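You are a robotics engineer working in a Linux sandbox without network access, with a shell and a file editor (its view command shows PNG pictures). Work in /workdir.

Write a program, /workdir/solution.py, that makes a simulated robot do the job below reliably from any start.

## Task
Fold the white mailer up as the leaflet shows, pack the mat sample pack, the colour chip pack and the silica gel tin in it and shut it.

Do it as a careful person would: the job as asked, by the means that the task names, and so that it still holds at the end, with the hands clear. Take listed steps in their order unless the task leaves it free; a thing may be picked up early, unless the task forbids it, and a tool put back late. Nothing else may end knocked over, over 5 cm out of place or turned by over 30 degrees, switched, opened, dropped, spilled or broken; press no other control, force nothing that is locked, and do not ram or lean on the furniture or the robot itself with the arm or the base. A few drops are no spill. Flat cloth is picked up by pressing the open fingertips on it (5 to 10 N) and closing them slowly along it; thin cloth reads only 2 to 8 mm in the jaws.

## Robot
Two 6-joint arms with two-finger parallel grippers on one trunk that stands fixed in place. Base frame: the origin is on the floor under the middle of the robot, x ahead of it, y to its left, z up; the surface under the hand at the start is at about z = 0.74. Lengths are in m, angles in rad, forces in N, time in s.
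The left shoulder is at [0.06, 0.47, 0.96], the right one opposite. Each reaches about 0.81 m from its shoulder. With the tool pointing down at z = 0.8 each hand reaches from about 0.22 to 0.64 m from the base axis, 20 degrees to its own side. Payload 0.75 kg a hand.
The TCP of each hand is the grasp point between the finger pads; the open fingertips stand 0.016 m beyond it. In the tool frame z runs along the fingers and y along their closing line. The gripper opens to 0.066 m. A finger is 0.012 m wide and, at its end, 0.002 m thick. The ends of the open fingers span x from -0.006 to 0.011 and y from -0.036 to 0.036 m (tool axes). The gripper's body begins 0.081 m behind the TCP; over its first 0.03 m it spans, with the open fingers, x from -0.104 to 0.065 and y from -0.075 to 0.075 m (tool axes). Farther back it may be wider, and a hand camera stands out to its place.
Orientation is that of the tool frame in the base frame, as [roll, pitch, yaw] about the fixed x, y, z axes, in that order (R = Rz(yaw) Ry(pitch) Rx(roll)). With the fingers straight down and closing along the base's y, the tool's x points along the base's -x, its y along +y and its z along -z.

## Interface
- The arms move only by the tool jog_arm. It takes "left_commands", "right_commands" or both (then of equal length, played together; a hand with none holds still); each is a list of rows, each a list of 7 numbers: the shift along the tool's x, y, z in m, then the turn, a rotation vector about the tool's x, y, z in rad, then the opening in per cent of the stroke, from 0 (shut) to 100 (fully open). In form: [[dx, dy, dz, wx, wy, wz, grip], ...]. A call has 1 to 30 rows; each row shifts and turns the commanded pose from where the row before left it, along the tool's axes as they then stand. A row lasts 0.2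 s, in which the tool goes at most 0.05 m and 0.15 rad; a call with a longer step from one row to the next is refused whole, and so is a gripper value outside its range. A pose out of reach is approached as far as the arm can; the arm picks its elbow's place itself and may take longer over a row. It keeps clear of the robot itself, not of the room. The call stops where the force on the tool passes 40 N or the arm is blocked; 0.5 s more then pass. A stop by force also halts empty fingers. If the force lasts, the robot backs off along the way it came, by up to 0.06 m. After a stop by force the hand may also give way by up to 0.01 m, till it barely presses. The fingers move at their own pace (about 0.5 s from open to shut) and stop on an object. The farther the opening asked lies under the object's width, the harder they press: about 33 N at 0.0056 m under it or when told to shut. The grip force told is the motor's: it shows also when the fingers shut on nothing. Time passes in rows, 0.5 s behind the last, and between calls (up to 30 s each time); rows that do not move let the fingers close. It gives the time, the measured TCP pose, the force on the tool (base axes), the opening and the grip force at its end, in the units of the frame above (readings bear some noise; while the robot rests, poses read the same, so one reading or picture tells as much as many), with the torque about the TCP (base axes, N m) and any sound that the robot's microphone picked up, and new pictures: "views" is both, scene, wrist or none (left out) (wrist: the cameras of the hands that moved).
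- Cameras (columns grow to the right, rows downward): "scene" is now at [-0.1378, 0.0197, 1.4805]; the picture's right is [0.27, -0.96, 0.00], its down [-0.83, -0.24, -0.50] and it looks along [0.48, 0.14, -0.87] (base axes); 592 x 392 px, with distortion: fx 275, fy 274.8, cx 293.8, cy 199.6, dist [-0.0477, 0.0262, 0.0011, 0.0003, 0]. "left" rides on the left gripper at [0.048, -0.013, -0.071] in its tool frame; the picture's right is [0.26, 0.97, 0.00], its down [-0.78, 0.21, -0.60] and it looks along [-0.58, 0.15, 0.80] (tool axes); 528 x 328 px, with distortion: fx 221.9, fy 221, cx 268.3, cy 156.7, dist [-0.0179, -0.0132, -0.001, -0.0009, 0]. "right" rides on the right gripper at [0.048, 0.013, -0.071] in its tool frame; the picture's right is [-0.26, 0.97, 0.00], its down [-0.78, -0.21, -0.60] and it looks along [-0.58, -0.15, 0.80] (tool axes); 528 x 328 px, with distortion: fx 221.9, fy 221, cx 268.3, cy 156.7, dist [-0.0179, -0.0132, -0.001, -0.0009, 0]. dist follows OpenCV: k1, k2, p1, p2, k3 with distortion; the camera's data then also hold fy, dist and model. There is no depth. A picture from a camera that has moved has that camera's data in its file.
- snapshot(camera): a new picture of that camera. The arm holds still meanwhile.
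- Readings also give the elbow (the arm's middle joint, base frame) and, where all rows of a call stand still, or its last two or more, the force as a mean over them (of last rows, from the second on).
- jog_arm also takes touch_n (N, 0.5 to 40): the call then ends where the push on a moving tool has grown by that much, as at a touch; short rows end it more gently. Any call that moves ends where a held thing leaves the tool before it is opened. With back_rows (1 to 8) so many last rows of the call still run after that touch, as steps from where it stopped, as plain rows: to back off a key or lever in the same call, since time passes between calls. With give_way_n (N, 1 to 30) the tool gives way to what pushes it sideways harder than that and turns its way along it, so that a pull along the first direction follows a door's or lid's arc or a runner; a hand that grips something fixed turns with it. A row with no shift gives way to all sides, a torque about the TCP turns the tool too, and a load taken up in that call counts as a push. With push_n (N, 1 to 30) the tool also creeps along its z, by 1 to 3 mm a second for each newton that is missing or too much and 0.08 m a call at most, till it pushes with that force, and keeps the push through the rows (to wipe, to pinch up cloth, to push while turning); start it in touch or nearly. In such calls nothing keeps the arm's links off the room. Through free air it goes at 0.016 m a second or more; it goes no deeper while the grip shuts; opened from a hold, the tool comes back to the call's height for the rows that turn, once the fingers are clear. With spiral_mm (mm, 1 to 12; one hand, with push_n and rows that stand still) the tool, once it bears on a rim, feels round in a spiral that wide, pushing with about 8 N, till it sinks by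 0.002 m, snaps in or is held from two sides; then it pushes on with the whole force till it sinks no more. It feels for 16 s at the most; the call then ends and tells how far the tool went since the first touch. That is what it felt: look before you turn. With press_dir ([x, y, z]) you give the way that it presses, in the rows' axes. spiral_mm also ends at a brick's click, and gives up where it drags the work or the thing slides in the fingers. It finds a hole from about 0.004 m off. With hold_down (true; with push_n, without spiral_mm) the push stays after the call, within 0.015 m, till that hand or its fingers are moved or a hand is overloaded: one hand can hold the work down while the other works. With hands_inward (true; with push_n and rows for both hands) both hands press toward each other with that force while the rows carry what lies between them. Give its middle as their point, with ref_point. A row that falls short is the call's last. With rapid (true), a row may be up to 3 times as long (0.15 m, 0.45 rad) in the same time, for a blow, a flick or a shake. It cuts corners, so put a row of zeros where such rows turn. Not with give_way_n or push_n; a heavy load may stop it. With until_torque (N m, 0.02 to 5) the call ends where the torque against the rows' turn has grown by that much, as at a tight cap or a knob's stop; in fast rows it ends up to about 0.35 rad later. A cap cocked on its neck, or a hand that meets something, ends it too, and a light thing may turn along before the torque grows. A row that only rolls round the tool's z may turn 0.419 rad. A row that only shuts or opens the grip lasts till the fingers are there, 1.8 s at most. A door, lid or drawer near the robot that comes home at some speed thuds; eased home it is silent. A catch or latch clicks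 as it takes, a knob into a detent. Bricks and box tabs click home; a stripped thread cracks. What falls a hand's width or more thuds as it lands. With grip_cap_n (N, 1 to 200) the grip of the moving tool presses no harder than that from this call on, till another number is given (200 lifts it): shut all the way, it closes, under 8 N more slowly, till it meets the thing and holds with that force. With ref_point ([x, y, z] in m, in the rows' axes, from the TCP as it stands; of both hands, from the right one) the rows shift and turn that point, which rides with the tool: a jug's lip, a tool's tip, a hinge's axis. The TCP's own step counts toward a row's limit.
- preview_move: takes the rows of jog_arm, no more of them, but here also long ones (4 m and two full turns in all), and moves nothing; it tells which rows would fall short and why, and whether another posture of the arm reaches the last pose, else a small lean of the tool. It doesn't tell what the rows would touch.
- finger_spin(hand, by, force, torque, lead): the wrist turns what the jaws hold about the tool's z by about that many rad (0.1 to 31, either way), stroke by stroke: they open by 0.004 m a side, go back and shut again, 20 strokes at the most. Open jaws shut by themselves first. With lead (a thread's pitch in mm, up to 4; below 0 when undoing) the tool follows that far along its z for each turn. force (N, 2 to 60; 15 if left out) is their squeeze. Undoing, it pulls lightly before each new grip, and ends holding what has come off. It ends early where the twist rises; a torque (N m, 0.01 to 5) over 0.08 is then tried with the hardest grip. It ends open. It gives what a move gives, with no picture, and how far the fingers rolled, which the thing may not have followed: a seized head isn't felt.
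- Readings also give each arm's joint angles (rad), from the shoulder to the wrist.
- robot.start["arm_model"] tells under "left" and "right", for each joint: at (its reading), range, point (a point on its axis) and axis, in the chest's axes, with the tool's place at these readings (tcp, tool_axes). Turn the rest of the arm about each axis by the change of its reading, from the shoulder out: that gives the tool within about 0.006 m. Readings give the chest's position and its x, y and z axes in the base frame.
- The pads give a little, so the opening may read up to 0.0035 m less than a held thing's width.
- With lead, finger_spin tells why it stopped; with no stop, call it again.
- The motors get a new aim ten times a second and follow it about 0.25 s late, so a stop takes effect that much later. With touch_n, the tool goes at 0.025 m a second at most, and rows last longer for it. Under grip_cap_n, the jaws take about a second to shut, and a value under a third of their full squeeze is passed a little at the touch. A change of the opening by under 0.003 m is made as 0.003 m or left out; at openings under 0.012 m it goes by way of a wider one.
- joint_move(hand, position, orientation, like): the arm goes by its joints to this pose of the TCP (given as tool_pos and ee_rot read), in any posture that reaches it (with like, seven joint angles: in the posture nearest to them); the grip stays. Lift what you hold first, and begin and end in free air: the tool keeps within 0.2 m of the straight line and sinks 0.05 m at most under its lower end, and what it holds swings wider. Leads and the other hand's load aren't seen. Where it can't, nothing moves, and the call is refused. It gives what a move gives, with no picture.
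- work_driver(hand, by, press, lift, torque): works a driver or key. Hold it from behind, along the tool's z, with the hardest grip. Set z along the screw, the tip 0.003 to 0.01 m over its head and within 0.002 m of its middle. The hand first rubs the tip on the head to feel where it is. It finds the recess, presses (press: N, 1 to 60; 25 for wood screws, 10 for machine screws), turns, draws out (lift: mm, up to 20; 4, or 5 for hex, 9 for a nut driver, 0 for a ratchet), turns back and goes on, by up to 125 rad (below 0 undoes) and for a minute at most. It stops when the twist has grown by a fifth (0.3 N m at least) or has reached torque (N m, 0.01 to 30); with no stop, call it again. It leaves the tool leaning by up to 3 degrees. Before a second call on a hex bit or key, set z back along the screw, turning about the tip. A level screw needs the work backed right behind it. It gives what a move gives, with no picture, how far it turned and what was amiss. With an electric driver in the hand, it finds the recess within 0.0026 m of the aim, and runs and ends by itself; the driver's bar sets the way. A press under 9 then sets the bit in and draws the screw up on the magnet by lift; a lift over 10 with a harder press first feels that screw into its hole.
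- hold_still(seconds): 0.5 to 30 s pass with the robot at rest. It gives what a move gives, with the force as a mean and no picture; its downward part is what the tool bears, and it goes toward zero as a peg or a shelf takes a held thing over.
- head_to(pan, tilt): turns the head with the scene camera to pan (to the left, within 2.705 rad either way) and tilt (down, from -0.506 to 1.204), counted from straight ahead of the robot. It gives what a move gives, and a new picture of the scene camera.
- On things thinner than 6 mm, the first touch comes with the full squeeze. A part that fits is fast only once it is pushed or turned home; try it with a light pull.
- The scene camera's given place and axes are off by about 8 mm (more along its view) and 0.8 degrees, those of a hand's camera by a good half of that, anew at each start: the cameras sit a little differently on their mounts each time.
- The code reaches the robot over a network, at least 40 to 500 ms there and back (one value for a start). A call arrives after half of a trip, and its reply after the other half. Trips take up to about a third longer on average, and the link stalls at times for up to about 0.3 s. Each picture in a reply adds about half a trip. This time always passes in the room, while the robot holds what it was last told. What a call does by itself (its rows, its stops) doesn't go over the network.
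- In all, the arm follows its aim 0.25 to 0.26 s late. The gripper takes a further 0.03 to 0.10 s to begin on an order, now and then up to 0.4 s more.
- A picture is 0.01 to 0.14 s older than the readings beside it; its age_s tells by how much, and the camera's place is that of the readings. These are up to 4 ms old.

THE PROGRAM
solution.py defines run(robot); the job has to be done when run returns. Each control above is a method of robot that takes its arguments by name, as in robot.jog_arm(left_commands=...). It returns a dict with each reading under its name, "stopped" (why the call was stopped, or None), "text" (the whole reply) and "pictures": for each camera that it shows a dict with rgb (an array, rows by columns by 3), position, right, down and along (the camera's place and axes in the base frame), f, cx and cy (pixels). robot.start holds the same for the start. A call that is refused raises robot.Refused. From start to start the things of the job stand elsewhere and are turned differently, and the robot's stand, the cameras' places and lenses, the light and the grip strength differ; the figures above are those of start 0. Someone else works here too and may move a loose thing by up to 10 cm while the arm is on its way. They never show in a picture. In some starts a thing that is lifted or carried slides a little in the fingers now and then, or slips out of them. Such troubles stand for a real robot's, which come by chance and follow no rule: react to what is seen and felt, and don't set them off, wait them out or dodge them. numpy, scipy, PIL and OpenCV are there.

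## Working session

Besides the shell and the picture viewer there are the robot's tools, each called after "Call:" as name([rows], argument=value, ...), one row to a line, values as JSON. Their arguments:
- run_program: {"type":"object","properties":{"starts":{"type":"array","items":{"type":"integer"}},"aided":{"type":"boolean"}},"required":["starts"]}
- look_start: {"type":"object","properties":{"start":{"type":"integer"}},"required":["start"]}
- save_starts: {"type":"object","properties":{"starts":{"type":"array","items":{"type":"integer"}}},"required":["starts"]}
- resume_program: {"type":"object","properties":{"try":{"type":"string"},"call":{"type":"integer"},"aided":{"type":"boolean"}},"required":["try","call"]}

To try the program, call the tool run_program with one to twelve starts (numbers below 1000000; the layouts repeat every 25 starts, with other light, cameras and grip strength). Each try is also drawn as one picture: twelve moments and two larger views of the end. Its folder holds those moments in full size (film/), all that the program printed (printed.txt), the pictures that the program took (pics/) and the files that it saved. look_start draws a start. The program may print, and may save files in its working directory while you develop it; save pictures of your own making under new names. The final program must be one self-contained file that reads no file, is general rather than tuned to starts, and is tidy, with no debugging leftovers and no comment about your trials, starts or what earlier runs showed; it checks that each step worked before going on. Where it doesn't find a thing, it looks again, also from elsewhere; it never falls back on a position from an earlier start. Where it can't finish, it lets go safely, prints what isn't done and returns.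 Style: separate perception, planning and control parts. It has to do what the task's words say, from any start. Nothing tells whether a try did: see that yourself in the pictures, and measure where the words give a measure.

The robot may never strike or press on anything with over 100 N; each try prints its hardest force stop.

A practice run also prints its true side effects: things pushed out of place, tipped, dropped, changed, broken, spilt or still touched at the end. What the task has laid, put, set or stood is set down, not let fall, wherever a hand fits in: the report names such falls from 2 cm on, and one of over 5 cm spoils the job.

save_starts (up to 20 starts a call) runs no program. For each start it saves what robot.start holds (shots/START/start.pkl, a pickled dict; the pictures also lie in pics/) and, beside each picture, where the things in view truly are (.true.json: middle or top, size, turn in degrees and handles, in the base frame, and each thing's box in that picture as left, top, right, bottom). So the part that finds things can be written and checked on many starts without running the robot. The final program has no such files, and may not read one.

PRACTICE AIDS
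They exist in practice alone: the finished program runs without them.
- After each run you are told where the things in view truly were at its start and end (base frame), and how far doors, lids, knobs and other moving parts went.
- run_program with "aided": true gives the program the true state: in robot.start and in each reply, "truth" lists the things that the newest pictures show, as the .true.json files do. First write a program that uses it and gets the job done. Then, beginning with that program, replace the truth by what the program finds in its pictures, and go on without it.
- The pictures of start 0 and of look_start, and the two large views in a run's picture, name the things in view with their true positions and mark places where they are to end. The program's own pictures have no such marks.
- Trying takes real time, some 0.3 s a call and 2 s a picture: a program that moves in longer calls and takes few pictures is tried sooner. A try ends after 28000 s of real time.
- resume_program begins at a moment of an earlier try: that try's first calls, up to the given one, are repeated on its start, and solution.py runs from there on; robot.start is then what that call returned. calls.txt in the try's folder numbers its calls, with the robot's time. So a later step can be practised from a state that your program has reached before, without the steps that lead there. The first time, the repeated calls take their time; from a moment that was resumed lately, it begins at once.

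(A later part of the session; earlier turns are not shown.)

```bash
cd /workdir; wc -l src/*.py dev.py exp.py; cat exp.py; cat mk.sh; cat sm.sh; cat lg.sh; ls
```

```text
   303 src/a_geometry.py
   551 src/b_perception.py
   216 src/c_control.py
   506 src/d_planning.py
   909 src/e_job.py
   110 dev.py
     1 exp.py
  2596 total
RESUME=[('101_start18',109)]; STEPS=1; TRACE=('start',); ONLY=('inner','top','outer')
cd /workdir; cat src/[a-e]_*.py dev.py "$@" > solution.py; python -m pyflakes solution.py 2>/dev/null | grep -v 'imported but\|redefinition' ; python -c "import ast;ast.parse(open('solution.py').read())"
# short summary of the last N runs: step list, troubles, end
cd /workdir; for d in $(ls -d runs/* | tail -${1:-1}); do echo "#### $d"; python - $d <<'P'
import sys,re
L=open(sys.argv[1]+'/log.txt').read().split('\n'); out=[]
for l in L:
    m=re.match(r'(\d+) (.*?) \d+s:',l)
    if m:
        w=m.group(2).replace(' sample pack','').replace('colour chip pack','chips').replace('silica gel ','').replace(' wall','').replace('right','R').replace('left','L').replace(' to its place','').replace('calibrate arms','cal').replace(' inner','')
        out.append(m.group(1)+':'+w)
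    elif l.startswith('   ! ') and ('click' in l or 'left the tool' in l or 'ended' in l) or l.startswith(('    .','   inbox')) or not l: pass
    else: out.append('\n'+l[:210]+'\n')
print(', '.join(out).replace('\n, ','\n').replace(', \n','\n').replace('\n\n','\n').strip())
P
done
cd /workdir; for d in $(ls -d runs/* | tail -${1:-1}); do echo "#### $d"; ln -sfn $d last; cat $d/log.txt | cut -c1-260; done
dev.py
dr.sh
drop.py
dry.py
ed.py
exp.py
exp2.py
exp_main.py
hand.py
inbox.py
last
layouts.pkl
lg.sh
lib.py
mk.sh
mont.py
old
pics
runs
search.py
shots
sm.sh
solution.py
src
start0
stiff2.pkl
t.py
t1.py
t2.py
t3.py
t4.py
v
```

```bash
cd /workdir; cat src/e_job.py
```

```text
# ======================================================================================
# The workplace: what is known of the things, and moving and looking among them
# ======================================================================================

LOCKED_SIDE = {'outer': 90.0, 'top': 86.0, 'inner': 93.0, 'front ear': 90.0, 'back ear': 90.0}
HEAD_LOOKS = ((0.0, 0.98), (0.35, 0.9), (-0.35, 0.9), (0.0, 0.7))
OUTLOOKS = ((0, 88, 0, 0.27), (-25, 62, 90, 0.24), (25, 62, -90, 0.24), (20, 60, 140, 0.25), (-20, 60, -140, 0.25),
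            (-35, 72, 0, 0.26), (0, 75, 60, 0.26), (0, 75, -60, 0.26))


class Workplace:
    def __init__(self, robot):
        self.hands = Hands(robot)
        self.arms = self.hands.arms
        self.box, self.bounds = None, np.array([[0.66, -0.4], [0.66, 0.4]])
        self.packs, self.packed, self.upright, self.locked = {}, {}, set(), set()
        self.overview, self.calibrated, self.lost = None, 0, False
        self.holder = self.just_measured = self.loading = None

    # ------------------------------------------------------------------------------ moving

    def obstacles(self, hand):
        other = self.arms[OTHER[hand]]
        return np.vstack([hand_cloud(other.hand, *other.pose, other.opening), leaflet_cloud(self.bounds)]
                         + ([self.box.cloud()] if self.box else []))

    def travel(self, hand, goal, *onward, load=0.0):
        """Bring a hand through free air to a goal, in a posture that suits the goals after it."""
        arm = self.arms[hand]
        travel, (bend, room) = Travel(hand, arm.opening, self.obstacles(hand), load), choose_bend(hand, [goal, *onward])
        if room < 0:
            raise Trouble(f'the {hand} hand does not reach all the way')
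        for detour in (False, True):
            try:
                for station, station_bend in travel.plan(arm.joints, goal, bend, detour):
                    self.hands.jump(hand, station, station_bend)
                return
            except Refusal:
                if detour:
                    raise

    def park(self, *hands):
        for hand in hands or SIDE:
            arm = self.arms[hand]
            if arm.goal is None or np.linalg.norm(arm.pose[0] - parked(hand).tip) > 0.02:
                self.travel(hand, parked(hand))

    def approach(self, hand, goals, *onward, pace=0.01):
        """Travel to the first goal, set the jaws there, and feel along the others up to the last."""
        self.travel(hand, *goals, *onward)
        self.hands.go(hand, goals[0], *goals[:-1], pace=pace)
        self.hands.settle(hand, 1.3 * MM)
        self.hands.go(hand, goals[-1], pace=0.007)

    def bear_down(self, force, *hands, inward=np.zeros(3)):
        """Press with about that force from where the fingertips come to rest."""
        self.holder = hands[0]
        for share in (0.5, 1.0):
            self.hands.move({hand: [self.arms[hand].goal.but(tip=self.arms[hand].pose[0],
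                                                             push=share * (inward - UP * force))] for hand in hands})

    def hold(self, hand, place, axes, force, opening=0.0):
        """Hold the blank down with one hand's fingertips."""
        path = pressing(self.box.at([*place, CARD]), axes, opening)
        above = path[0].but(UP * 0.06)
        self.travel(hand, above, *path)
        self.hands.go(hand, above, above, path[0], pace=0.015)
        self.hands.go(hand, *path, pace=0.01)
        self.bear_down(force, hand)

    def release(self, *hands, height=0.06):
        """Ease off where the fingertips are, then lift them."""
        eased = {hand: self.arms[hand].goal.but(tip=self.arms[hand].pose[0], push=np.zeros(3)) for hand in hands}
        self.hands.move({hand: [goal, goal.but(UP * 0.006), goal.but(UP * height)] for hand, goal in eased.items()},
                        pace=0.015)

    def let_go(self):
        """From wherever a step broke off: ease off, open the jaws and draw the hands back, the holding one last."""
        for hand in sorted(SIDE, key=lambda hand: hand == self.holder):
            arm = self.arms[hand]
            if arm.goal is None or arm.pose[0][2] > TABLE + 0.23:
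                continue
            eased = Goal(*arm.pose, arm.goal.opening)
            loose = eased.but(opening=STROKE) if arm.opening > 2 * MM else eased
            back = loose.but(-0.03 * loose.axes[:, 2])
            for goal in (eased, loose, back, back.but(-0.03 * loose.axes[:, 2] + UP * 0.03)):
                with suppress(Trouble):
                    self.hands.go(hand, goal, goal, pace=0.012, grip_cap_n=200)

    # ------------------------------------------------------------------ looking at the mailer

    def look_from(self, hand, target, *outlook):
        """A hand camera's view of a target, or None if there is no room for it."""
        goal = viewpoint(hand, target, *outlook)
        if goal is None or Travel(hand, STROKE, self.obstacles(hand)).clearance(goal.tip, goal.axes) < 0.015:
            return None
        self.travel(hand, goal)
        if self.arms[hand].opening < STROKE - 3 * MM:
            self.hands.go(hand, goal.but(opening=STROKE), goal, grip_cap_n=200)
        return self.hands.look(hand)

    def find_box(self):
        """Find the mailer from the head, in the shape that it is thought to have."""
        self.park()
        for look in HEAD_LOOKS:
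            view = self.hands.look_from_head(*look)
            box, score = find_mailer(view, self.box or BENCH)
            if score > 0.5:
                self.box = Fit([view], box, doubt=(10 * MM, 0.06), widths=(4, 3, 2.5)).mailer
                return view
        raise Trouble('the mailer is not to be seen')

    def calibrate(self, count):
        """Learn the arms' errors from so many pictures a hand of the flat blank, which must lie still meanwhile."""
        calibration, known = self.hands.calibration, self.box
        self.find_box()
        before = self.box
        calibration.begin_series(known if self.calibrated else before)
        used = Counter()
        for hand, arm in self.arms.items():
            for outlook in np.roll(OUTLOOKS, -3 * self.calibrated, 0):
                view = used[hand] < count and self.look_from(hand, calibration.blanks[-1].at([0, 50, 0]), *outlook)
                if view:
                    used[hand] += calibration.add(hand, view.picture, arm.q, arm.seat(view.picture), arm.opening)
            self.park(hand)
        view = self.find_box()
        shift, swing = self.box.away_from(before)
        if shift > 5 * MM or swing > 2 or min(used[hand] for hand in SIDE) < 2:
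            calibration.drop_series()
            raise Trouble('the blank was moved, or the hand cameras do not make it out')
        self.box, self.calibrated = calibration.blanks[-1], self.calibrated + 1
        view.doubt = (20 * MM, 0.02)
        view.place = view.place + self.box.origin - before.origin
        self.overview = Fit([view], self.box, doubt=(1e-6, 1e-6), widths=(4, 3, 2.5)).views[0]
        self.note_table(self.overview)

    def look_over(self):
        """A new view from the head, whose camera's pose is known from the calibration."""
        self.park()
        self.overview = View(self.hands.look_from_head(*HEAD_LOOKS[0]).picture, *self.overview.pose(), (2 * MM, 0.003))
        return self.overview

    def note_table(self, view):
        """Note where the packs lie and how far the table is free."""
        seen = {name: find_pack(view, name, self.box) for name in PACK_SIZES}
        bounds = far_bounds(view, self.box, [pack for pack in seen.values() if pack])
        self.bounds = np.minimum(bounds, self.bounds) if self.calibrated > 1 else bounds
        for name, pack in seen.items():
            if pack and (name not in self.packs or np.linalg.norm(pack.origin - self.packs[name].origin) > 0.02):
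                self.packs[name] = pack

    def locate(self, shapes):
        """The mailer's rough pose, from the head."""
        view = self.look_over()
        reach = 0.16 if shapes[0].folds['back'] > 24 else None
        found = max((find_mailer(view, shape, reach, 36) for shape in shapes), key=lambda option: option[1])[0]
        return Fit([view], found, doubt=(10 * MM, 0.06), widths=(4, 3, 2.5)).mailer

    def survey(self, *shapes):
        """Measure the mailer's pose and folds; it should be near one of the given shapes."""
        fixed = {name + MARK[s]: fold for s in self.locked for name, fold in LOCKED_SIDE.items()}
        fixed |= {'front': 89.5} if self.locked else {}
        shapes, self.lost = [shape.folded(fixed) for shape in shapes or [self.box]], True
        for attempt in range(3):
            if attempt or self.calibrated < 2:
                found = self.locate(shapes)
                shapes = [shape.placed(found.x, found.y, found.yaw) for shape in shapes]
            if self.calibrated < 2:
                self.box, self.lost = found, False
                return
            views = [self.look_from(hand, shapes[0].at([-25 * SIDE[hand], 15, 30]), swing, 80, 0, 0.29)
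                     for hand in SIDE for swing in (-29, 10)]
            views = [view for view in views if view]
            fit = views and track(views, shapes, fixed)
            if fit and fit.share > (0.45, 0.4, 0.33)[attempt]:
                self.box, self.lost = fit.mailer, False
                return
        raise Trouble('the mailer cannot be made out')

    def note_wall(self, wall):
        """Note a wall that stands upright of itself. If it is knocked back later, a nudge sets it right."""
        if self.box.folds[wall] > 85:
            self.upright.add(wall)

    def sight(self, hand):
        """Correct the mailer's pose by a look from where a hand is."""
        loose = [name for name, fold in self.box.folds.items() if fold > 5]
        fit = Fit([self.hands.look(hand)], self.box, loose, (8 * MM, 0.05), (20, 12, 8, 5, 3, 2.5), 4.0)
        if fit.share < 0.4 or fit.mailer.away_from(self.box)[0] > 0.015:
            raise Trouble('the mailer is not where it was')
        self.box = fit.mailer

    # ------------------------------------------------------------------- looking at the packs

    def look_down(self, hand, target, distance, azimuth=105, elevation=100):
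        """A view of a place on the table from the side, so that the deck does not hide it."""
        return self.look_from(hand, target, -azimuth - SIDE[hand] * bearing(hand, target), elevation, 0, distance)

    def pack_views(self, name):
        """Views in which a pack may show: from the head first, then from the hands."""
        yield self.look_over()
        for hand in sorted(SIDE, key=lambda hand: (hand == 'right') != (name == MAT)):
            for x, y in ((0.32, 0.35), (0.32, 0.1), (0.52, 0.3)):
                yield self.look_down(hand, np.array([x, y * SIDE[hand], TABLE]), 0.3)
            self.park(hand)

    def look_at_pack(self, hand, name):
        """Correct a pack's pose by a look from close by. One just measured is trusted if glare hides it now."""
        view, pack = self.hands.look(hand), self.packs.pop(name)
        seen = fit_pack(view, pack) or measure_pack(view, pack, self.box)
        if seen and np.linalg.norm(seen.origin - pack.origin) < 0.03:
            self.packs[name] = seen
        elif not seen and pack is self.just_measured:
            self.packs[name] = pack
        else:
            raise Trouble(f'the {name} is not where it was')

    def seek_pack(self, name):
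        """Find a pack on the table and take a close look at it, from another side if need be."""
        for view in self.pack_views(name):
            rough = view and find_pack(view, name, self.box)
            for outlook in ((105, 100), (60, 80), (10, 85)) if rough else ():
                hand = nearer_hand(rough)
                self.park(OTHER[hand])
                close = self.look_down(hand, np.maximum(rough.origin, [0.3, -1, 0]), 0.24, *outlook)
                pack = close and measure_pack(close, rough, self.box)
                if pack:
                    self.packs[name] = self.just_measured = pack
                    return
        raise Trouble(f'the {name} is not to be seen')

    @property
    def stack_top(self):
        """The height at which the next pack will lie in the box."""
        return TABLE + (CARD + sum(PACK_SIZES[name][2] for name in self.packed)) * MM

    def look_into_box(self, hand, name):
        """The pose of a pack in the box, on top of those before it, or None."""
        self.park(OTHER[hand])
        view = self.look_down(hand, self.box.at([10 * SIDE[hand], 0, 30]), 0.21, 84, 98)
        return view and find_in_box(view, self.box, name, self.stack_top, self.packed.values())

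    def check_packed(self, hand, name):
        pack = self.look_into_box(hand, name)
        if pack is None:
            raise Trouble(f'the {name} is not to be seen in the box')
        self.packed[name], self.loading = pack, None


def nearer_hand(pack):
    return 'left' if pack.y > 0 else 'right'


# ======================================================================================
# The steps
# ======================================================================================

# ------------------------------------------------------------------------ moving the packs

def surroundings(work, hand, pack):
    others = [other.cloud(0.01) for other in work.packs.values() if other.name != pack.name]
    standing = work.obstacles(hand)
    return Travel(hand, STROKE, np.vstack([standing[standing[:, 2] > TABLE + 6 * MM], *others]))


def pick_up(work, hand, name, target, steepest):
    """Take a pack and lift it just clear. Gives the goal at which it would lie on its target."""
    arm, hands = work.arms[hand], work.hands
    for height in (0.085, 0.035, None):
        pack = work.packs[name]
        plan = plan_carry(surroundings(work, hand, pack), pack, target, steepest)
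        if plan is None:
            raise Trouble(f'the {name} cannot be gripped where it lies')
        grip = gripping(pack, plan[1], plan[0])
        if height is None:
            break
        above = grip.but(UP * height)
        if height > 0.05 or np.linalg.norm(turn_of(arm.goal.axes.T @ grip.axes)) > 0.5:
            work.travel(hand, grip.but(UP * 0.085), grip)
        hands.go(hand, above, pace=0.015, grip_cap_n=200)
        work.look_at_pack(hand, name)
    hands.go(hand, grip.but(UP * 0.025), pace=0.012)
    hands.settle(hand)
    hands.go(hand, grip, pace=0.007, touch_n=14)
    hands.go(hand, grip.but(opening=0), grip_cap_n=28)
    del work.packs[name]
    check_grip(arm, pack)
    outward = np.array([max(Travel.DECK[0] + 0.015 - pack.cloud()[:, 0].min(), 0), 0, 0])
    hands.go(hand, grip.but(UP * 0.022, opening=0), grip.but(UP * 0.022 + outward, opening=0), pace=0.012)
    return gripping(target, plan[2], plan[0]).but(opening=0)


def check_grip(arm, pack):
    if abs(arm.opening - pack.size[1] + 1 * MM) > 3.5 * MM:
        raise Trouble(f'the {pack.name} is not in the jaws')
< truncated lines 298-593 >
...wall] - 7 for wall in ('front', 'back')}), box)


def square_walls(work, walls):
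    """Nudge the front and back walls upright, so that a side wall will pass over their ears."""
    box, s = work.box, 1 if work.box.folds['outer-'] < 15 else -1
    hold_for_side(work, s)
    for wall in walls:
        if wall == 'front':
            stroke, leave = front_stroke(box, box.folds[wall] - 6, 93, 68, s), [(0, -15, 0), (0, -15, 60)]
        else:
            stroke, leave = back_stroke(box, box.folds[wall] - 6, 90, s), [(0, 25, 0), (90 * s, 25, 0), (90 * s, 25, 50)]
        reach(work, stroke)
        work.hands.creep(stroke.hand, *[goal.but(push=0.4 * goal.push) for goal in stroke.goals])
        work.hands.wait(3)
        work.hands.go(stroke.hand, *[stroke.goals[-1].but(box.axes @ shift * MM, push=np.zeros(3)) for shift in leave],
                      pace=0.01)
    work.release(HAND_AT[-s], height=0.1)
    work.survey(box.folded(dict.fromkeys(walls, 88)), box)


def raise_side(work, s):
    box = work.box
    hold_for_side(work, s)
    stroke = raising_stroke(box, s)
    reach(work, stroke)
    overbend(work, stroke, 10, [(25 * s, 0, 5), (40 * s, 0, 40)])
    work.release(HAND_AT[-s], height=0.1)
    work.survey(box.folded(dict(zip(side_names(s), (50, 2, 19)))), box)


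def roll_side(work, s):
    """Roll a raised side wall over, squeeze it flat, and draw it down until its tabs click into their slots."""
    box, hand, hands = work.box, HAND_AT[s], work.hands
    arm, clicks = work.arms[hand], hands.clicks
    hold_for_side(work, s)
    flat = Goal(box.at([94 * s, 0, 23]), sided(box, s, 180, 93, -90, 12), 0.0)
    if box.folds['top' + MARK[s]] + box.folds['inner' + MARK[s]] < 130:
        stroke = rolling_stroke(box, s)
        reach(work, stroke)
        hands.creep(hand, *stroke.goals, pace=0.006)
    else:
        work.approach(hand, [flat.but(-back * flat.axes[:, 2], opening=0.06) for back in (0.08, 0.055, 0)])
    hands.go(HAND_AT[-s], work.arms[HAND_AT[-s]].goal.but(push=-UP * 7))
    hands.work(hand, flat.but(-0.003 * s * box.axes[:, 0], opening=0.027), flat, grip_cap_n=33)
    flat = flat.but(tip=arm.pose[0])
    for squeeze in (15, 11, 8):
        if hands.clicks == clicks and 5 * MM < arm.opening < 14 * MM and arm.pose[0][2] > flat.tip[2] - 8 * MM:
            hands.work(hand, flat.but(push=-UP * 20), flat.but(push=-UP * 36), grip_cap_n=squeeze)
    eased = flat.but(tip=arm.pose[0])
    loose = eased.but(opening=0.03 if hands.clicks > clicks else STROKE)
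    hands.work(hand, eased, loose, grip_cap_n=200)
    hands.go(hand, loose.but(-0.07 * loose.axes[:, 2]), pace=0.012)
    if hands.clicks > clicks:
        work.locked.add(s)
        path = pressing(box.at([94 * s, 0, 65]), sided(box, s, 180, 85, -90, 12))
        hands.go(hand, path[0], path[0], path[0], path[1], pace=0.01)
        hands.settle(hand)
        hands.go(hand, path[2], pace=0.005)
        work.bear_down(30.0, hand)
        work.release(hand)
    work.release(HAND_AT[-s], height=0.1)
    shapes = [box.folded(dict(zip(side_names(s), folds))) for folds in ((88, 72, 105), (70, 50, 50))] + [box]
    work.survey(*([box.folded({'back': 89})] if s in work.locked else shapes))


# ------------------------------------------------------------------------------ the lid

def swing_lid(work, held, free, seconds):
    """While the left hand holds the box by its wall, bend the lid to one fold and let it go at another."""
    box, hands, holder = work.box, work.hands, work.arms['left']
    grip_wall(work, -1, 24)
    hands.work('left', holder.goal.but(tip=holder.pose[0], push=2 * box.axes[:, 0] - UP * 24))
    fold, aside = box.folds['lid'], box.axes[:, 0] * 0.09
    grip, way = on_lid(box, fold, STROKE), [on_lid(box, angle) for angle in spaced(fold, held, 6)]
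    work.travel('right', grip.but(aside), grip, *way)
    hands.go('right', grip.but(aside), grip.but(aside), grip, pace=0.012)
    hands.work('right', on_lid(box, fold), grip_cap_n=200)
    hands.go('right', *way, pace=0.01)
    hands.wait(seconds)
    hands.go('right', *[on_lid(box, angle) for angle in spaced(held, free, 6)], pace=0.01)
    work.box, grip = box.folded({'lid': free}), on_lid(box, free, STROKE)
    hands.work('right', grip)
    hands.go('right', grip.but(aside), pace=0.015)
    leave_wall(work, -1)
    work.survey(work.box, box)


def turn_wings_in(work):
    """Take both wings, turn them square to the lid, and bring the lid down so that they enter the box."""
    box, hands, lid = work.box, work.hands, work.box.folds['lid']

    def both(goals_at, **options):
        hands.move({HAND_AT[s]: goals_at(s) for s in (1, -1)}, **options)

    def way(s):
        wing = box.folds['wing' + MARK[s]]
        return ([on_wing(box, s, lid + (2 - lid) * share, wing + (98 - wing) * share).but(push=-UP * 3)
                 for share in spaced(0, 1, 1 / 14)]
                + [on_wing(box, s, fold, 98).but(push=-UP * 4) for fold in spaced(2, 58, 5)])

    grips = {s: on_wing(box, s, lid, box.folds['wing' + MARK[s]], 0.04) for s in (1, -1)}
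    work.park('left')
    for s, grip in grips.items():
        above = grip.but(-0.05 * grip.axes[:, 2])
        work.travel(HAND_AT[s], above, grip, *way(s))
        hands.go(HAND_AT[s], above, above)
        hands.settle(HAND_AT[s])
    both(lambda s: [grips[s]], pace=0.01)
    for s, grip in grips.items():
        hands.work(HAND_AT[s], grip.but(opening=0.0), grip_cap_n=200)
    both(way, pace=0.008)
    hands.wait(20)
    work.box = box.folded({'lid': 33, 'wing+': 87, 'wing-': 87})
    loose = {s: on_wing(box, s, 57, 93, 0.012) for s in (1, -1)}
    both(lambda s: [loose[s]] * 3)
    both(lambda s: [loose[s].but(-0.026 * loose[s].axes[:, 2] + box.axes @ shift * MM)
                    for shift in ((0, 0, 0), (45 * s, 0, 5), (60 * s, 0, 60))], pace=0.01)
    work.survey(work.box, box)


def hold_by_ridge(work):
    """Hold the box down with the left hand's open fingers on top of its side wall, outside the lid's way."""
    box = work.box
    work.park('right')
    on = Goal(box.at([-97, 0, 65.5]), sided(box, -1, 180, 54, 180), STROKE)
    work.approach('left', [on.but(UP * 0.03 - box.axes[:, 0] * 0.025), on.but(UP * 0.007), on.but(-UP * 0.002)])
    work.bear_down(25.0, 'left', inward=4.5 * box.axes[:, 0])


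def leave_ridge(work):
    work.release('left', height=0.012)
    work.hands.go('left', work.arms['left'].goal.but(UP * 0.04 - work.box.axes[:, 0] * 0.03))


def bend_tuck(work):
    box, hands = work.box, work.hands
    lid, tuck = box.folds['lid'] + 2, box.folds['tuck']
    hold_by_ridge(work)
    way = [on_tuck(box, lid + (50 - lid) * share, tuck + (92 - tuck) * share) for share in spaced(0, 1, 1 / 14)]
    grip = on_tuck(box, lid, tuck, 0.05)
    aside = grip.but(-0.05 * grip.axes[:, 2])
    work.travel('right', aside, grip, *way)
    hands.go('right', aside, aside, grip, pace=0.01)
    hands.work('right', grip.but(opening=0.0), grip_cap_n=200)
    hands.go('right', *way, pace=0.01)
    hands.wait(15)
    hands.go('right', on_tuck(box, 46, 75), on_tuck(box, 42, 60), pace=0.01)
    work.box, loose = box.folded({'lid': 39, 'tuck': 52}), on_tuck(box, 41, 55, 0.03)
    hands.work('right', loose)
    hands.go('right', loose.but(-0.05 * loose.axes[:, 2]), pace=0.012)
    leave_ridge(work)
    work.survey(work.box, box)


def shut_lid(work):
    box, hands = work.box, work.hands
    hold_by_ridge(work)
    first, *way = shutting_goals(box)
    work.approach('right', [first.but(-back * first.axes[:, 2]) for back in (0.05, 0.012, 0)], *way)
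    hands.creep('right', *way, pace=0.005)
    work.box = box.folded({'lid': 85, 'tuck': 96})
    hands.go('right', way[-1].but(tip=work.arms['right'].pose[0], push=-UP * 12))
    hands.wait(20)
    work.release('right')
    leave_ridge(work)
    work.survey(work.box, box.folded({'lid': 50, 'tuck': 72}))


def press_lid(work):
    work.park('left')
    path = pressing(work.box.at([0, -32, 64]), work.box.tool(150, 75, 0))
    work.approach('right', [path[0].but(UP * 0.03), *path])
    work.hands.go('right', *[path[-1].but(push=-UP * force) for force in (6, 12, 18)], pace=0.004)
    work.hands.wait(25)
    work.release('right')
    work.survey(work.box.folded({'lid': 90, 'tuck': 92}))


# ======================================================================================
# The job
# ======================================================================================

PLACING = 'slide the mailer to its place'


class Job:
    """Chooses each step by what was seen after the one before, so that a step that failed is done again."""

    TRIES = 8

    def __init__(self, robot):
        self.work, self.tries = Workplace(robot), Counter()
        self.failed = False

    def steps(self):
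        """What is still to do, in order: a name for each step, and what does it."""
        work = self.work
        if work.lost:
            yield 'find the mailer again', work.survey
        if not work.calibrated:
            yield 'calibrate the arms', partial(work.calibrate, 3)
        for name in PACK_SIZES:
            if name not in work.packs and name not in work.packed:
                yield f'find the {name}', partial(recover, work, name) if work.loading else partial(work.seek_pack, name)
        yield from self.arranging()
        if work.calibrated < 2:
            yield 'calibrate the arms at the bench', partial(work.calibrate, 5)
        yield from self.folding()
        yield from self.packing()
        yield from self.shutting()

    def leeway(self):
        """How far the mailer may stand from its place, and by how many degrees it may be turned."""
        work, folds = self.work, self.work.box.folds
        if folds['outer+'] + folds['outer-'] > 15 and not work.locked:
            return np.inf, np.inf
        if self.tries[PLACING] == 0 and self.failed:
            return 0.007, 3
        if len(work.locked) == 2 and folds['lid'] < -28 and any(abs(pack.y) < 0.3 for pack in work.packs.values()):
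            return 0.06, 12
        return (0.011, 4) if self.tries[PLACING] < 2 and work.calibrated > 1 and folds['front'] < 30 else (0.02, 7)

    def arranging(self):
        work, bench = self.work, bench_for(self.work.box, self.work.bounds)
        astray = np.any(np.greater(work.box.away_from(bench), self.leeway()))
        if astray or work.box.folds['front'] < 30:
            area = work_area(slide_poses(work.box, bench, work.bounds))
            for pack in sorted(work.packs.values(), key=lambda pack: -abs(pack.y)):
                if pack.gap(area) < 0.008:
                    yield f'set aside the {pack.name}', partial(set_aside, work, pack.name, area)
        if astray:
            yield PLACING, partial(shift_by_wall, work, bench, *work.locked) if work.locked else partial(slide, work, bench)

    def folding(self):
        work, folds = self.work, self.work.box.folds
        for s in (-1, 1):
            if folds['outer' + MARK[s]] < 15 and folds['inner' + MARK[s]] < 9:
                yield f'start the {HAND_AT[s]} inner wall', partial(
                    pinch_up, work, HAND_AT[s], 'inner' + MARK[s], (163 * s, 0), 90, 34, 7.5)
        if folds['front'] < STARTED:
            yield 'start the front wall', partial(pinch_up, work, 'right', 'front', (75, -49.5), 180, 31, 9)
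        if folds['back'] < 24:
            yield 'prop the back wall', partial(prop_back, work)
        for wall, step in (('front', raise_front), ('back', raise_back)):
            weak = folds[wall] < 75 or self.tries[f'raise the {wall} wall'] < 4
            if weak and wall not in work.upright and max(folds[f'{wall} ear{mark}'] for mark in '+-') < 45:
                yield f'raise the {wall} wall', partial(step, work)
        for s in (-1, 1):
            walls = [wall for wall in ('front', 'back') if folds[f'{wall} ear{MARK[s]}'] < 68]
            if walls and folds['outer' + MARK[s]] < 15:
                yield f'turn the {HAND_AT[s]} ears in', partial(turn_ears_in, work, s, walls)
        walls = [wall for wall in ('front', 'back') if folds[wall] < 85]
        if walls and not work.locked and self.tries['square the walls'] < 2 + self.tries['lock the left side wall']:
            yield 'square the walls', partial(square_walls, work, walls)
        for s in (-1, 1):
            if s not in work.locked:
                if work.locked:
                    yield from self.clearing_lid()
                if folds['outer' + MARK[s]] < 30:
                    yield f'raise the {HAND_AT[s]} side wall', partial(raise_side, work, s)
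                yield f'lock the {HAND_AT[s]} side wall', partial(roll_side, work, s)

    def clearing_lid(self):
        """Once a side holds the back wall, the lid can be bent out of the hands' way."""
        if self.work.box.folds['lid'] > -28:
            yield 'bend the lid back', partial(swing_lid, self.work, -66, -38, 20)

    def packing(self):
        for name in PACK_SIZES:
            if name not in self.work.packed:
                yield from self.clearing_lid()
                yield f'pack the {name}', partial(put_in, self.work, name)

    def shutting(self):
        work, folds = self.work, self.work.box.folds
        if folds['lid'] < -15:
            yield 'set the lid upright', partial(swing_lid, work, 14, 0, 10)
        if folds['lid'] < 20 or (folds['lid'] < 60 and min(folds['wing+'], folds['wing-']) < 70):
            yield 'turn the wings in', partial(turn_wings_in, work)
        if folds['lid'] < 72 and folds['tuck'] < 35:
            yield 'bend the tuck flap', partial(bend_tuck, work)
        if folds['lid'] < 72:
            yield 'shut the lid', partial(shut_lid, work)
        if not self.tries['press the lid home'] or folds['lid'] < 86:
            yield 'press the lid home', partial(press_lid, work)

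    def attempt(self, name, step):
        """Do a step. If it breaks off, get the hands clear and see how things stand."""
        self.tries[name] += 1
        if not name.startswith(('find', 'set aside', PLACING)):
            self.failed, self.tries[PLACING] = False, 0
        try:
            step()
            if name.startswith('find'):
                self.tries[name] = 0
        except Trouble as trouble:
            print(f'Could not {name}: {trouble}.')
            self.work.let_go()
            self.work.lost = self.work.calibrated > 0
            self.failed = not isinstance(trouble, Slip)

    def do(self):
        """Work until all is done or a step has failed too often. Gives the name of that step, or None."""
        for name, step in iter(lambda: next(self.steps(), None), None):
            if self.tries[name] >= self.TRIES:
                return name
            self.attempt(name, step)
        return None


def run(robot):
    job = Job(robot)
    undone = job.do()
    with suppress(Trouble):
        job.work.park()
    print(f'Not done: could not {undone}, nor the steps after it.' if undone else 'The mailer is packed and shut.')
```

```bash
cd /workdir; sed -n 296,596p src/e_job.py
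```

```text
    if abs(arm.opening - pack.size[1] + 1 * MM) > 3.5 * MM:
        raise Trouble(f'the {pack.name} is not in the jaws')


def carry(work, hand, pack, over):
    """Take a pack to a goal, low over the table if the wrist can follow that way and nothing stands in it."""
    start, around = work.arms[hand].goal, Travel(hand, pack.size[1], work.obstacles(hand), pack.size[0] / 2)
    way = [between(start, over, share) for share in spaced(0, 1, 0.1)]
    if min(choose_bend(hand, [start, over])) < 0 or min(around.clearance(g.tip, g.axes, 0) for g in way) < 3 * MM:
        work.hands.go(hand, start.but(UP * 0.03))
        work.travel(hand, over.but(UP * 0.03), over, load=pack.size[0] / 2)
    work.hands.go(hand, over, pace=0.02)
    check_grip(work.arms[hand], pack)


def drag(work, name):
    """Press on a pack that lies too far out or too far in, and slide it into easy reach."""
    pack = work.packs[name]
    hand = nearer_hand(pack)
    plan = plan_drag(surroundings(work, hand, pack), pack)
    if plan is None:
        raise Trouble(f'the {name} is out of reach')
    path, way = plan
    work.approach(hand, [path[0].but(UP * 0.04), path[0], path[0]], path[-1], path[-1].but(way))
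    work.look_at_pack(hand, name)
    shift = work.packs.pop(name).origin - pack.origin
    work.hands.go(hand, *[goal.but(shift) for goal in path], pace=0.008)
    work.bear_down(12.0, hand)
    work.hands.go(hand, work.arms[hand].goal.but(way), pace=0.01)
    work.release(hand)


def set_aside(work, name, area):
    """Carry a pack, low over the table, to a place beside the work."""
    pack = work.packs[name]
    hand, others = nearer_hand(pack), [other for other in work.packs.values() if other is not pack]
    work.park(OTHER[hand])
    places = [place for place in parking_places(pack, hand, others, area)
              if bare(work.overview, place.cloud(0.01), work.box, pack)]
    around = surroundings(work, hand, pack)
    target = next((place for place in places[:4] if plan_carry(around, pack, place, 40)), None)
    if target is None:
        return drag(work, name)
    lay = pick_up(work, hand, name, target, 40)
    carry(work, hand, pack, lay.but(UP * 0.022))
    work.hands.go(hand, lay, pace=0.008)
    check_grip(work.arms[hand], pack)
    work.hands.go(hand, lay.but(opening=STROKE), grip_cap_n=200)
    work.hands.go(hand, lay.but(UP * 0.085, opening=STROKE), pace=0.015)
    work.packs[name] = measure_pack(work.hands.look(hand), target, work.box) or target


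def put_in(work, name):
    """Lay a pack in the box, on top of those that are in it."""
    pack, box, hands = work.packs[name], work.box, work.hands
    hand, first = nearer_hand(pack), not work.packed
    along = [np.clip(box.local(under.origin)[0], -20, 20) for under in work.packed.values()]
    target = Pack(name, *box.at([along[-1] if along else 0, 2, 0])[:2], box.yaw, work.stack_top)
    work.park(OTHER[hand])
    steepest, area = 10 if first else 20, work_area([box])
    if pack.gap(area) < 0.008 and not plan_carry(surroundings(work, hand, pack), pack, target, steepest):
        return set_aside(work, name, area)
    lay = pick_up(work, hand, name, target, steepest)
    lay = lay.but(UP * (11 if first else 1) * MM, axes=turn(box.axes[:, 0] * np.radians(2)) @ lay.axes)
    above = lay.but(UP * (TABLE + 0.095 - lay.tip[2]))
    beside = above.but(box.axes[:, 0] * (-SIDE[hand] * (0.135 + pack.size[0] / 2) - box.local(lay.tip)[0] * MM))
    carry(work, hand, pack, beside.but(-UP * 0.065))
    work.loading = hand
    hands.go(hand, beside, above, above.but(-UP * 0.015), pace=0.025)
    hands.settle(hand, 2 * MM)
    check_grip(work.arms[hand], pack)
    hands.go(hand, lay, pace=0.008)
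    hands.settle(hand, 2 * MM)
    opened = lay.but(opening=pack.size[1] + (3 if first else 7) * MM)
    hands.go(hand, opened, opened, grip_cap_n=200)
    hands.go(hand, above.but(UP * 0.025, opening=opened.opening), pace=0.012)
    work.check_packed(hand, name)


def tamp(work, hand):
    """Sweep over a side wall and down behind it, so that a pack which has caught on the wall lies down."""
    box, s = work.box, -SIDE[hand]
    height, axes = (work.stack_top - TABLE) / MM + 19, sided(box, s, 180, 90, 0)
    outside, inside, down = (Goal(box.at([x * s, 0, z]), axes, 0.0) for x, z in ((175, 71), (64, 71), (60, height)))
    work.travel(hand, outside.but(UP * 0.06), outside, inside, down)
    work.hands.go(hand, outside.but(UP * 0.06), outside, pace=0.012)
    work.hands.settle(hand)
    work.hands.go(hand, inside, pace=0.008)
    with suppress(Trouble):
        work.hands.go(hand, down, pace=0.005, touch_n=10)
    work.hands.go(hand, inside.but(UP * 0.05), pace=0.012)


def recover(work, name):
    """Find a pack that was lost at the box. If it leans on the wall, inside or out, get it to lie flat."""
    hand, box = work.loading, work.box

    def on_table():
        with suppress(Trouble):
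            work.seek_pack(name)
            if work.packs[name].gap(work.box.at(PANELS['base'].points)) > 6 * MM:
                work.loading = None
            else:
                del work.packs[name]
        return name in work.packs

    if on_table():
        return
    if not work.look_into_box(hand, name) and -SIDE[hand] * box.y < 0.06:
        shift_by_wall(work, box.placed(*box.at([45 * SIDE[hand], 0, 0])[:2], box.yaw), SIDE[hand])
        if on_table():
            return
    tamp(work, hand)
    work.check_packed(hand, name)


# ----------------------------------------------------------------------- placing the blank

def slide(work, target):
    """Press on the blank with both hands and take it toward a target."""
    box, arms, hands = work.box, work.arms, work.hands
    places, tools, poses = plan_slide(slide_poses(box, target, work.bounds))
    paths = {hand: pressing(box.at(places[hand]), tools[hand]) for hand in SIDE}
    for hand, path in paths.items():
        work.travel(hand, path[0].but(UP * 0.05), *path)
    hands.move(paths, pace=0.012)
    work.bear_down(15.0, *SIDE)
    held = {hand: box.local(arms[hand].pose[0]) for hand in SIDE}
    hands.move({hand: [arms[hand].goal.but(pose.at(held[hand]) - box.at(held[hand])) for pose in poses]
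                for hand in SIDE}, pace=0.012)
    work.box = poses[-1]
    for _ in range(3):
        lags = {hand: (poses[-1].at(held[hand]) - arms[hand].pose[0]) * [1, 1, 0] for hand in SIDE}
        if max(map(np.linalg.norm, lags.values())) < 2.5 * MM:
            break
        hands.move({hand: [arms[hand].goal.but(np.clip(lags[hand], -0.012, 0.012))] for hand in SIDE}, pace=0.004)
    work.release(*SIDE)
    work.survey()


def grip_wall(work, s, height):
    hand, wall = HAND_AT[s], on_wall(work.box, s, height, 0.03)
    work.park(OTHER[hand])
    work.approach(hand, [wall.but((height - above) * MM * wall.axes[:, 2]) for above in (100, 75, height)])
    work.hands.work(hand, wall.but(opening=0.0), grip_cap_n=200)
    if not 5 * MM < work.arms[hand].opening < 14 * MM:
        raise Trouble('the side wall is not in the jaws')


def leave_wall(work, s):
    hand, arm = HAND_AT[s], work.arms[HAND_AT[s]]
    eased = arm.goal.but(tip=arm.pose[0], push=np.zeros(3))
    work.hands.work(hand, eased, eased.but(opening=0.03))
    work.hands.go(hand, eased.but(-0.08 * eased.axes[:, 2], opening=0.03), pace=0.012)


def shift_by_wall(work, target, *sides):
    """Grip one of these locked side walls and slide the box to a target."""
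    poses = slide_poses(work.box, target, work.bounds)
    ways = {s: [on_wall(pose, s, 44) for pose in poses] for s in sides}
    s = max(sides, key=lambda s: choose_bend(HAND_AT[s], ways[s])[1])
    grip_wall(work, s, 44)
    work.hands.go(HAND_AT[s], *ways[s], pace=0.01)
    work.hands.settle(HAND_AT[s], 2 * MM)
    work.box = target
    leave_wall(work, s)
    work.survey()


# ---------------------------------------------------------------------------- the walls

def pinch_up(work, hand, name, place, azimuth, tilt, squeeze):
    """Start a fold: one finger bears on the card, the other grips the flap's edge and tilts it up.

    The jaws are kept from closing so far that the first finger could wedge itself into the crease.
    """
    arm, hands, panel = work.arms[hand], work.hands, PANELS[name]
    edge = np.max(panel.outline @ panel.outward[:2])
    span, narrow = (edge - panel.outward[:2] @ place) * MM, (edge - panel.outward @ panel.pivot - 0.9) * MM
    work.park(OTHER[hand])
    for look in (True, False):
        foot, upright = work.box.at([*place, CARD]), work.box.tool(azimuth, 90)
        outward = work.box.axes @ panel.outward
        landing = pinching(foot + UP * 2.7 * MM, outward, upright, -5.0, STROKE)
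        if look:
            work.travel(hand, landing.but(UP * 0.06), landing, pinching(foot, outward, upright, tilt, span))
            hands.go(hand, landing.but(UP * 0.06))
            work.sight(hand)
    hands.go(hand, landing.but(UP * 0.03), landing.but(UP * 0.005), pace=0.008)
    hands.settle(hand)
    hands.go(hand, landing.but(-UP * 1.5 * MM), pace=0.004)
    work.bear_down(31.0, hand)
    pressed = arm.goal
    for slant in np.arange(-4.4, 1.5, 0.5):
        hands.go(hand, pressed.but(-UP * np.radians(slant + 5) * STROKE / 2,
                                   axes=pinching(foot, outward, upright, slant, STROKE).axes))
        if arm.torque @ np.cross(outward, UP) < -0.35:
            break
    foot = foot + arm.pose[0] - pinching(foot, outward, upright, slant, STROKE).tip
    push = pressed.push - 2.5 * outward
    shut = pinching(foot, outward, upright, slant, span).but(opening=narrow, push=push)
    hands.go(hand, shut, shut, shut, grip_cap_n=squeeze)
    gripped = arm.opening
    foot = foot + arm.pose[0] - pinching(foot, outward, upright, slant, gripped).tip
    if narrow + 0.5 * MM < gripped < STROKE - 0.6 * MM:
        with suppress(Trouble):
            hands.go(hand, *[pinching(foot, outward, upright, angle, gripped).but(opening=narrow, push=push)
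                             for angle in spaced(slant, tilt, 3)], pace=0.008)
            hands.wait(15)
    widening = arm.goal.axes[:, 1] * finger_toward(arm.goal.axes, outward) * (STROKE - arm.opening) / 2
    opened = arm.goal.but(tip=arm.pose[0] + widening, push=-UP * 3, opening=STROKE)
    hands.go(hand, opened, grip_cap_n=200)
    clear = opened.but(-0.012 * opened.axes[:, 2], push=np.zeros(3))
    hands.go(hand, clear, clear.but(UP * 0.06), pace=0.012)
    work.survey(work.box.folded({name: 0.47 * tilt}), work.box)


def reach(work, stroke):
    way_in = stroke.way_in()
    work.travel(stroke.hand, *way_in, *stroke.goals)
    work.hands.go(stroke.hand, *way_in[:-1], pace=0.01)
    work.hands.settle(stroke.hand, 1.5 * MM)
    work.hands.go(stroke.hand, way_in[-1], pace=0.008)


def overbend(work, stroke, seconds, leave):
    """Bend a crease well past its place and hold it there, so that it springs back to near its place."""
    work.hands.creep(stroke.hand, *stroke.goals)
    work.hands.wait(seconds)
    back = stroke.way_back()
    work.hands.go(stroke.hand, *back, *[back[-1].but(work.box.axes @ shift * MM) for shift in leave], pace=0.015)
    work.box = work.box.folded({stroke.crease: resting(stroke.folds[-1])})


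def prop_back(work):
    """Rock the blank by its front flap, slip a finger under the lid, and raise the back wall part way."""
    box = work.box
    work.park('right')
    work.hold('left', (-45, -100), box.tool(0, 62, -90), 8)
    stroke = back_stroke(box, max(9, box.folds['back'] - 4), 86)
    reach(work, stroke)
    work.release('left')
    work.hold('left', (-30, -15), box.tool(30, 70, 90), 20)
    overbend(work, stroke, 10, [(90, 5, 0), (90, 5, 60)])
    work.release('left')
    work.survey(box.folded({'back': 44, 'lid': box.folds['lid'] + 7}), box)


def stood_up(box, wall):
    return box.folded({wall: 89, wall + ' ear+': -18, wall + ' ear-': -18})


def raise_front(work):
    """Scoop the front wall half way up, which may shift the blank; from there, overbend it."""
    box, scoop = work.box, work.box.folds['front'] < 35
    work.park('right')
    work.hold('left', (-22, 22) if scoop else (-55, 31), box.tool(0, 55, 0), 26 if scoop else 21)
    stroke = (front_stroke(box, box.folds['front'], 95, 28) if scoop
              else front_stroke(box, min(box.folds['front'] - 5, 70), OVERBENT, 45))
    reach(work, stroke)
    overbend(work, stroke, 3 if scoop else 20, [(0, -5, 60)])
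    work.release('left')
    work.survey(work.box if scoop else stood_up(box, 'front'), box)
    work.note_wall('front')


def raise_back(work):
    """Raise the back wall by the lid; once it stands, overbend it."""
    box, low = work.box, work.box.folds['back'] < 62
    work.park('right')
    work.hold('left', (-145, -25), box.tool(15, 52, -45), 31)
    stroke = back_stroke(box, box.folds['back'] - 4, 148) if low else back_press(box, box.folds['back'] - 4)
    reach(work, stroke)
    overbend(work, stroke, 3 if low else 20, [(90, 10, 0), (90, 10, 50)] if low else [(5, 15, 0), (70, 15, 20)])
    work.release('left')
    work.survey(box.folded({'back': 75, 'lid': box.folds['lid'] + 7}) if low else stood_up(box, 'back'), box)
    work.note_wall('back')


def hold_for_side(work, s):
    """Hold the base down with the open fingers of the far hand, astride the other side's wall."""
    work.park(HAND_AT[s])
    work.hold(HAND_AT[-s], (-93 * s, 3), sided(work.box, -s, 180, 93, -90, 13), 22, STROKE)


def turn_ears_in(work, s, walls):
    box, holder = work.box, HAND_AT[-s]
    if work.locked:
        hold_for_side(work, s)
    else:
        work.park(HAND_AT[s])
        work.hold(holder, (-45 * s, 0), sided(box, s, 30, 80, 90), 20)
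    for wall in walls:
        stroke = ear_stroke(work.box, wall, s)
        reach(work, stroke)
        overbend(work, stroke, 15, [(50 * s, 0, 30), (60 * s, 0, 80)])
    work.release(holder, height=0.1)
    work.survey(work.box.folded({wall: box.folds[wall] - 7 for wall in ('front', 'back')}), box)


def square_walls(work, walls):
```

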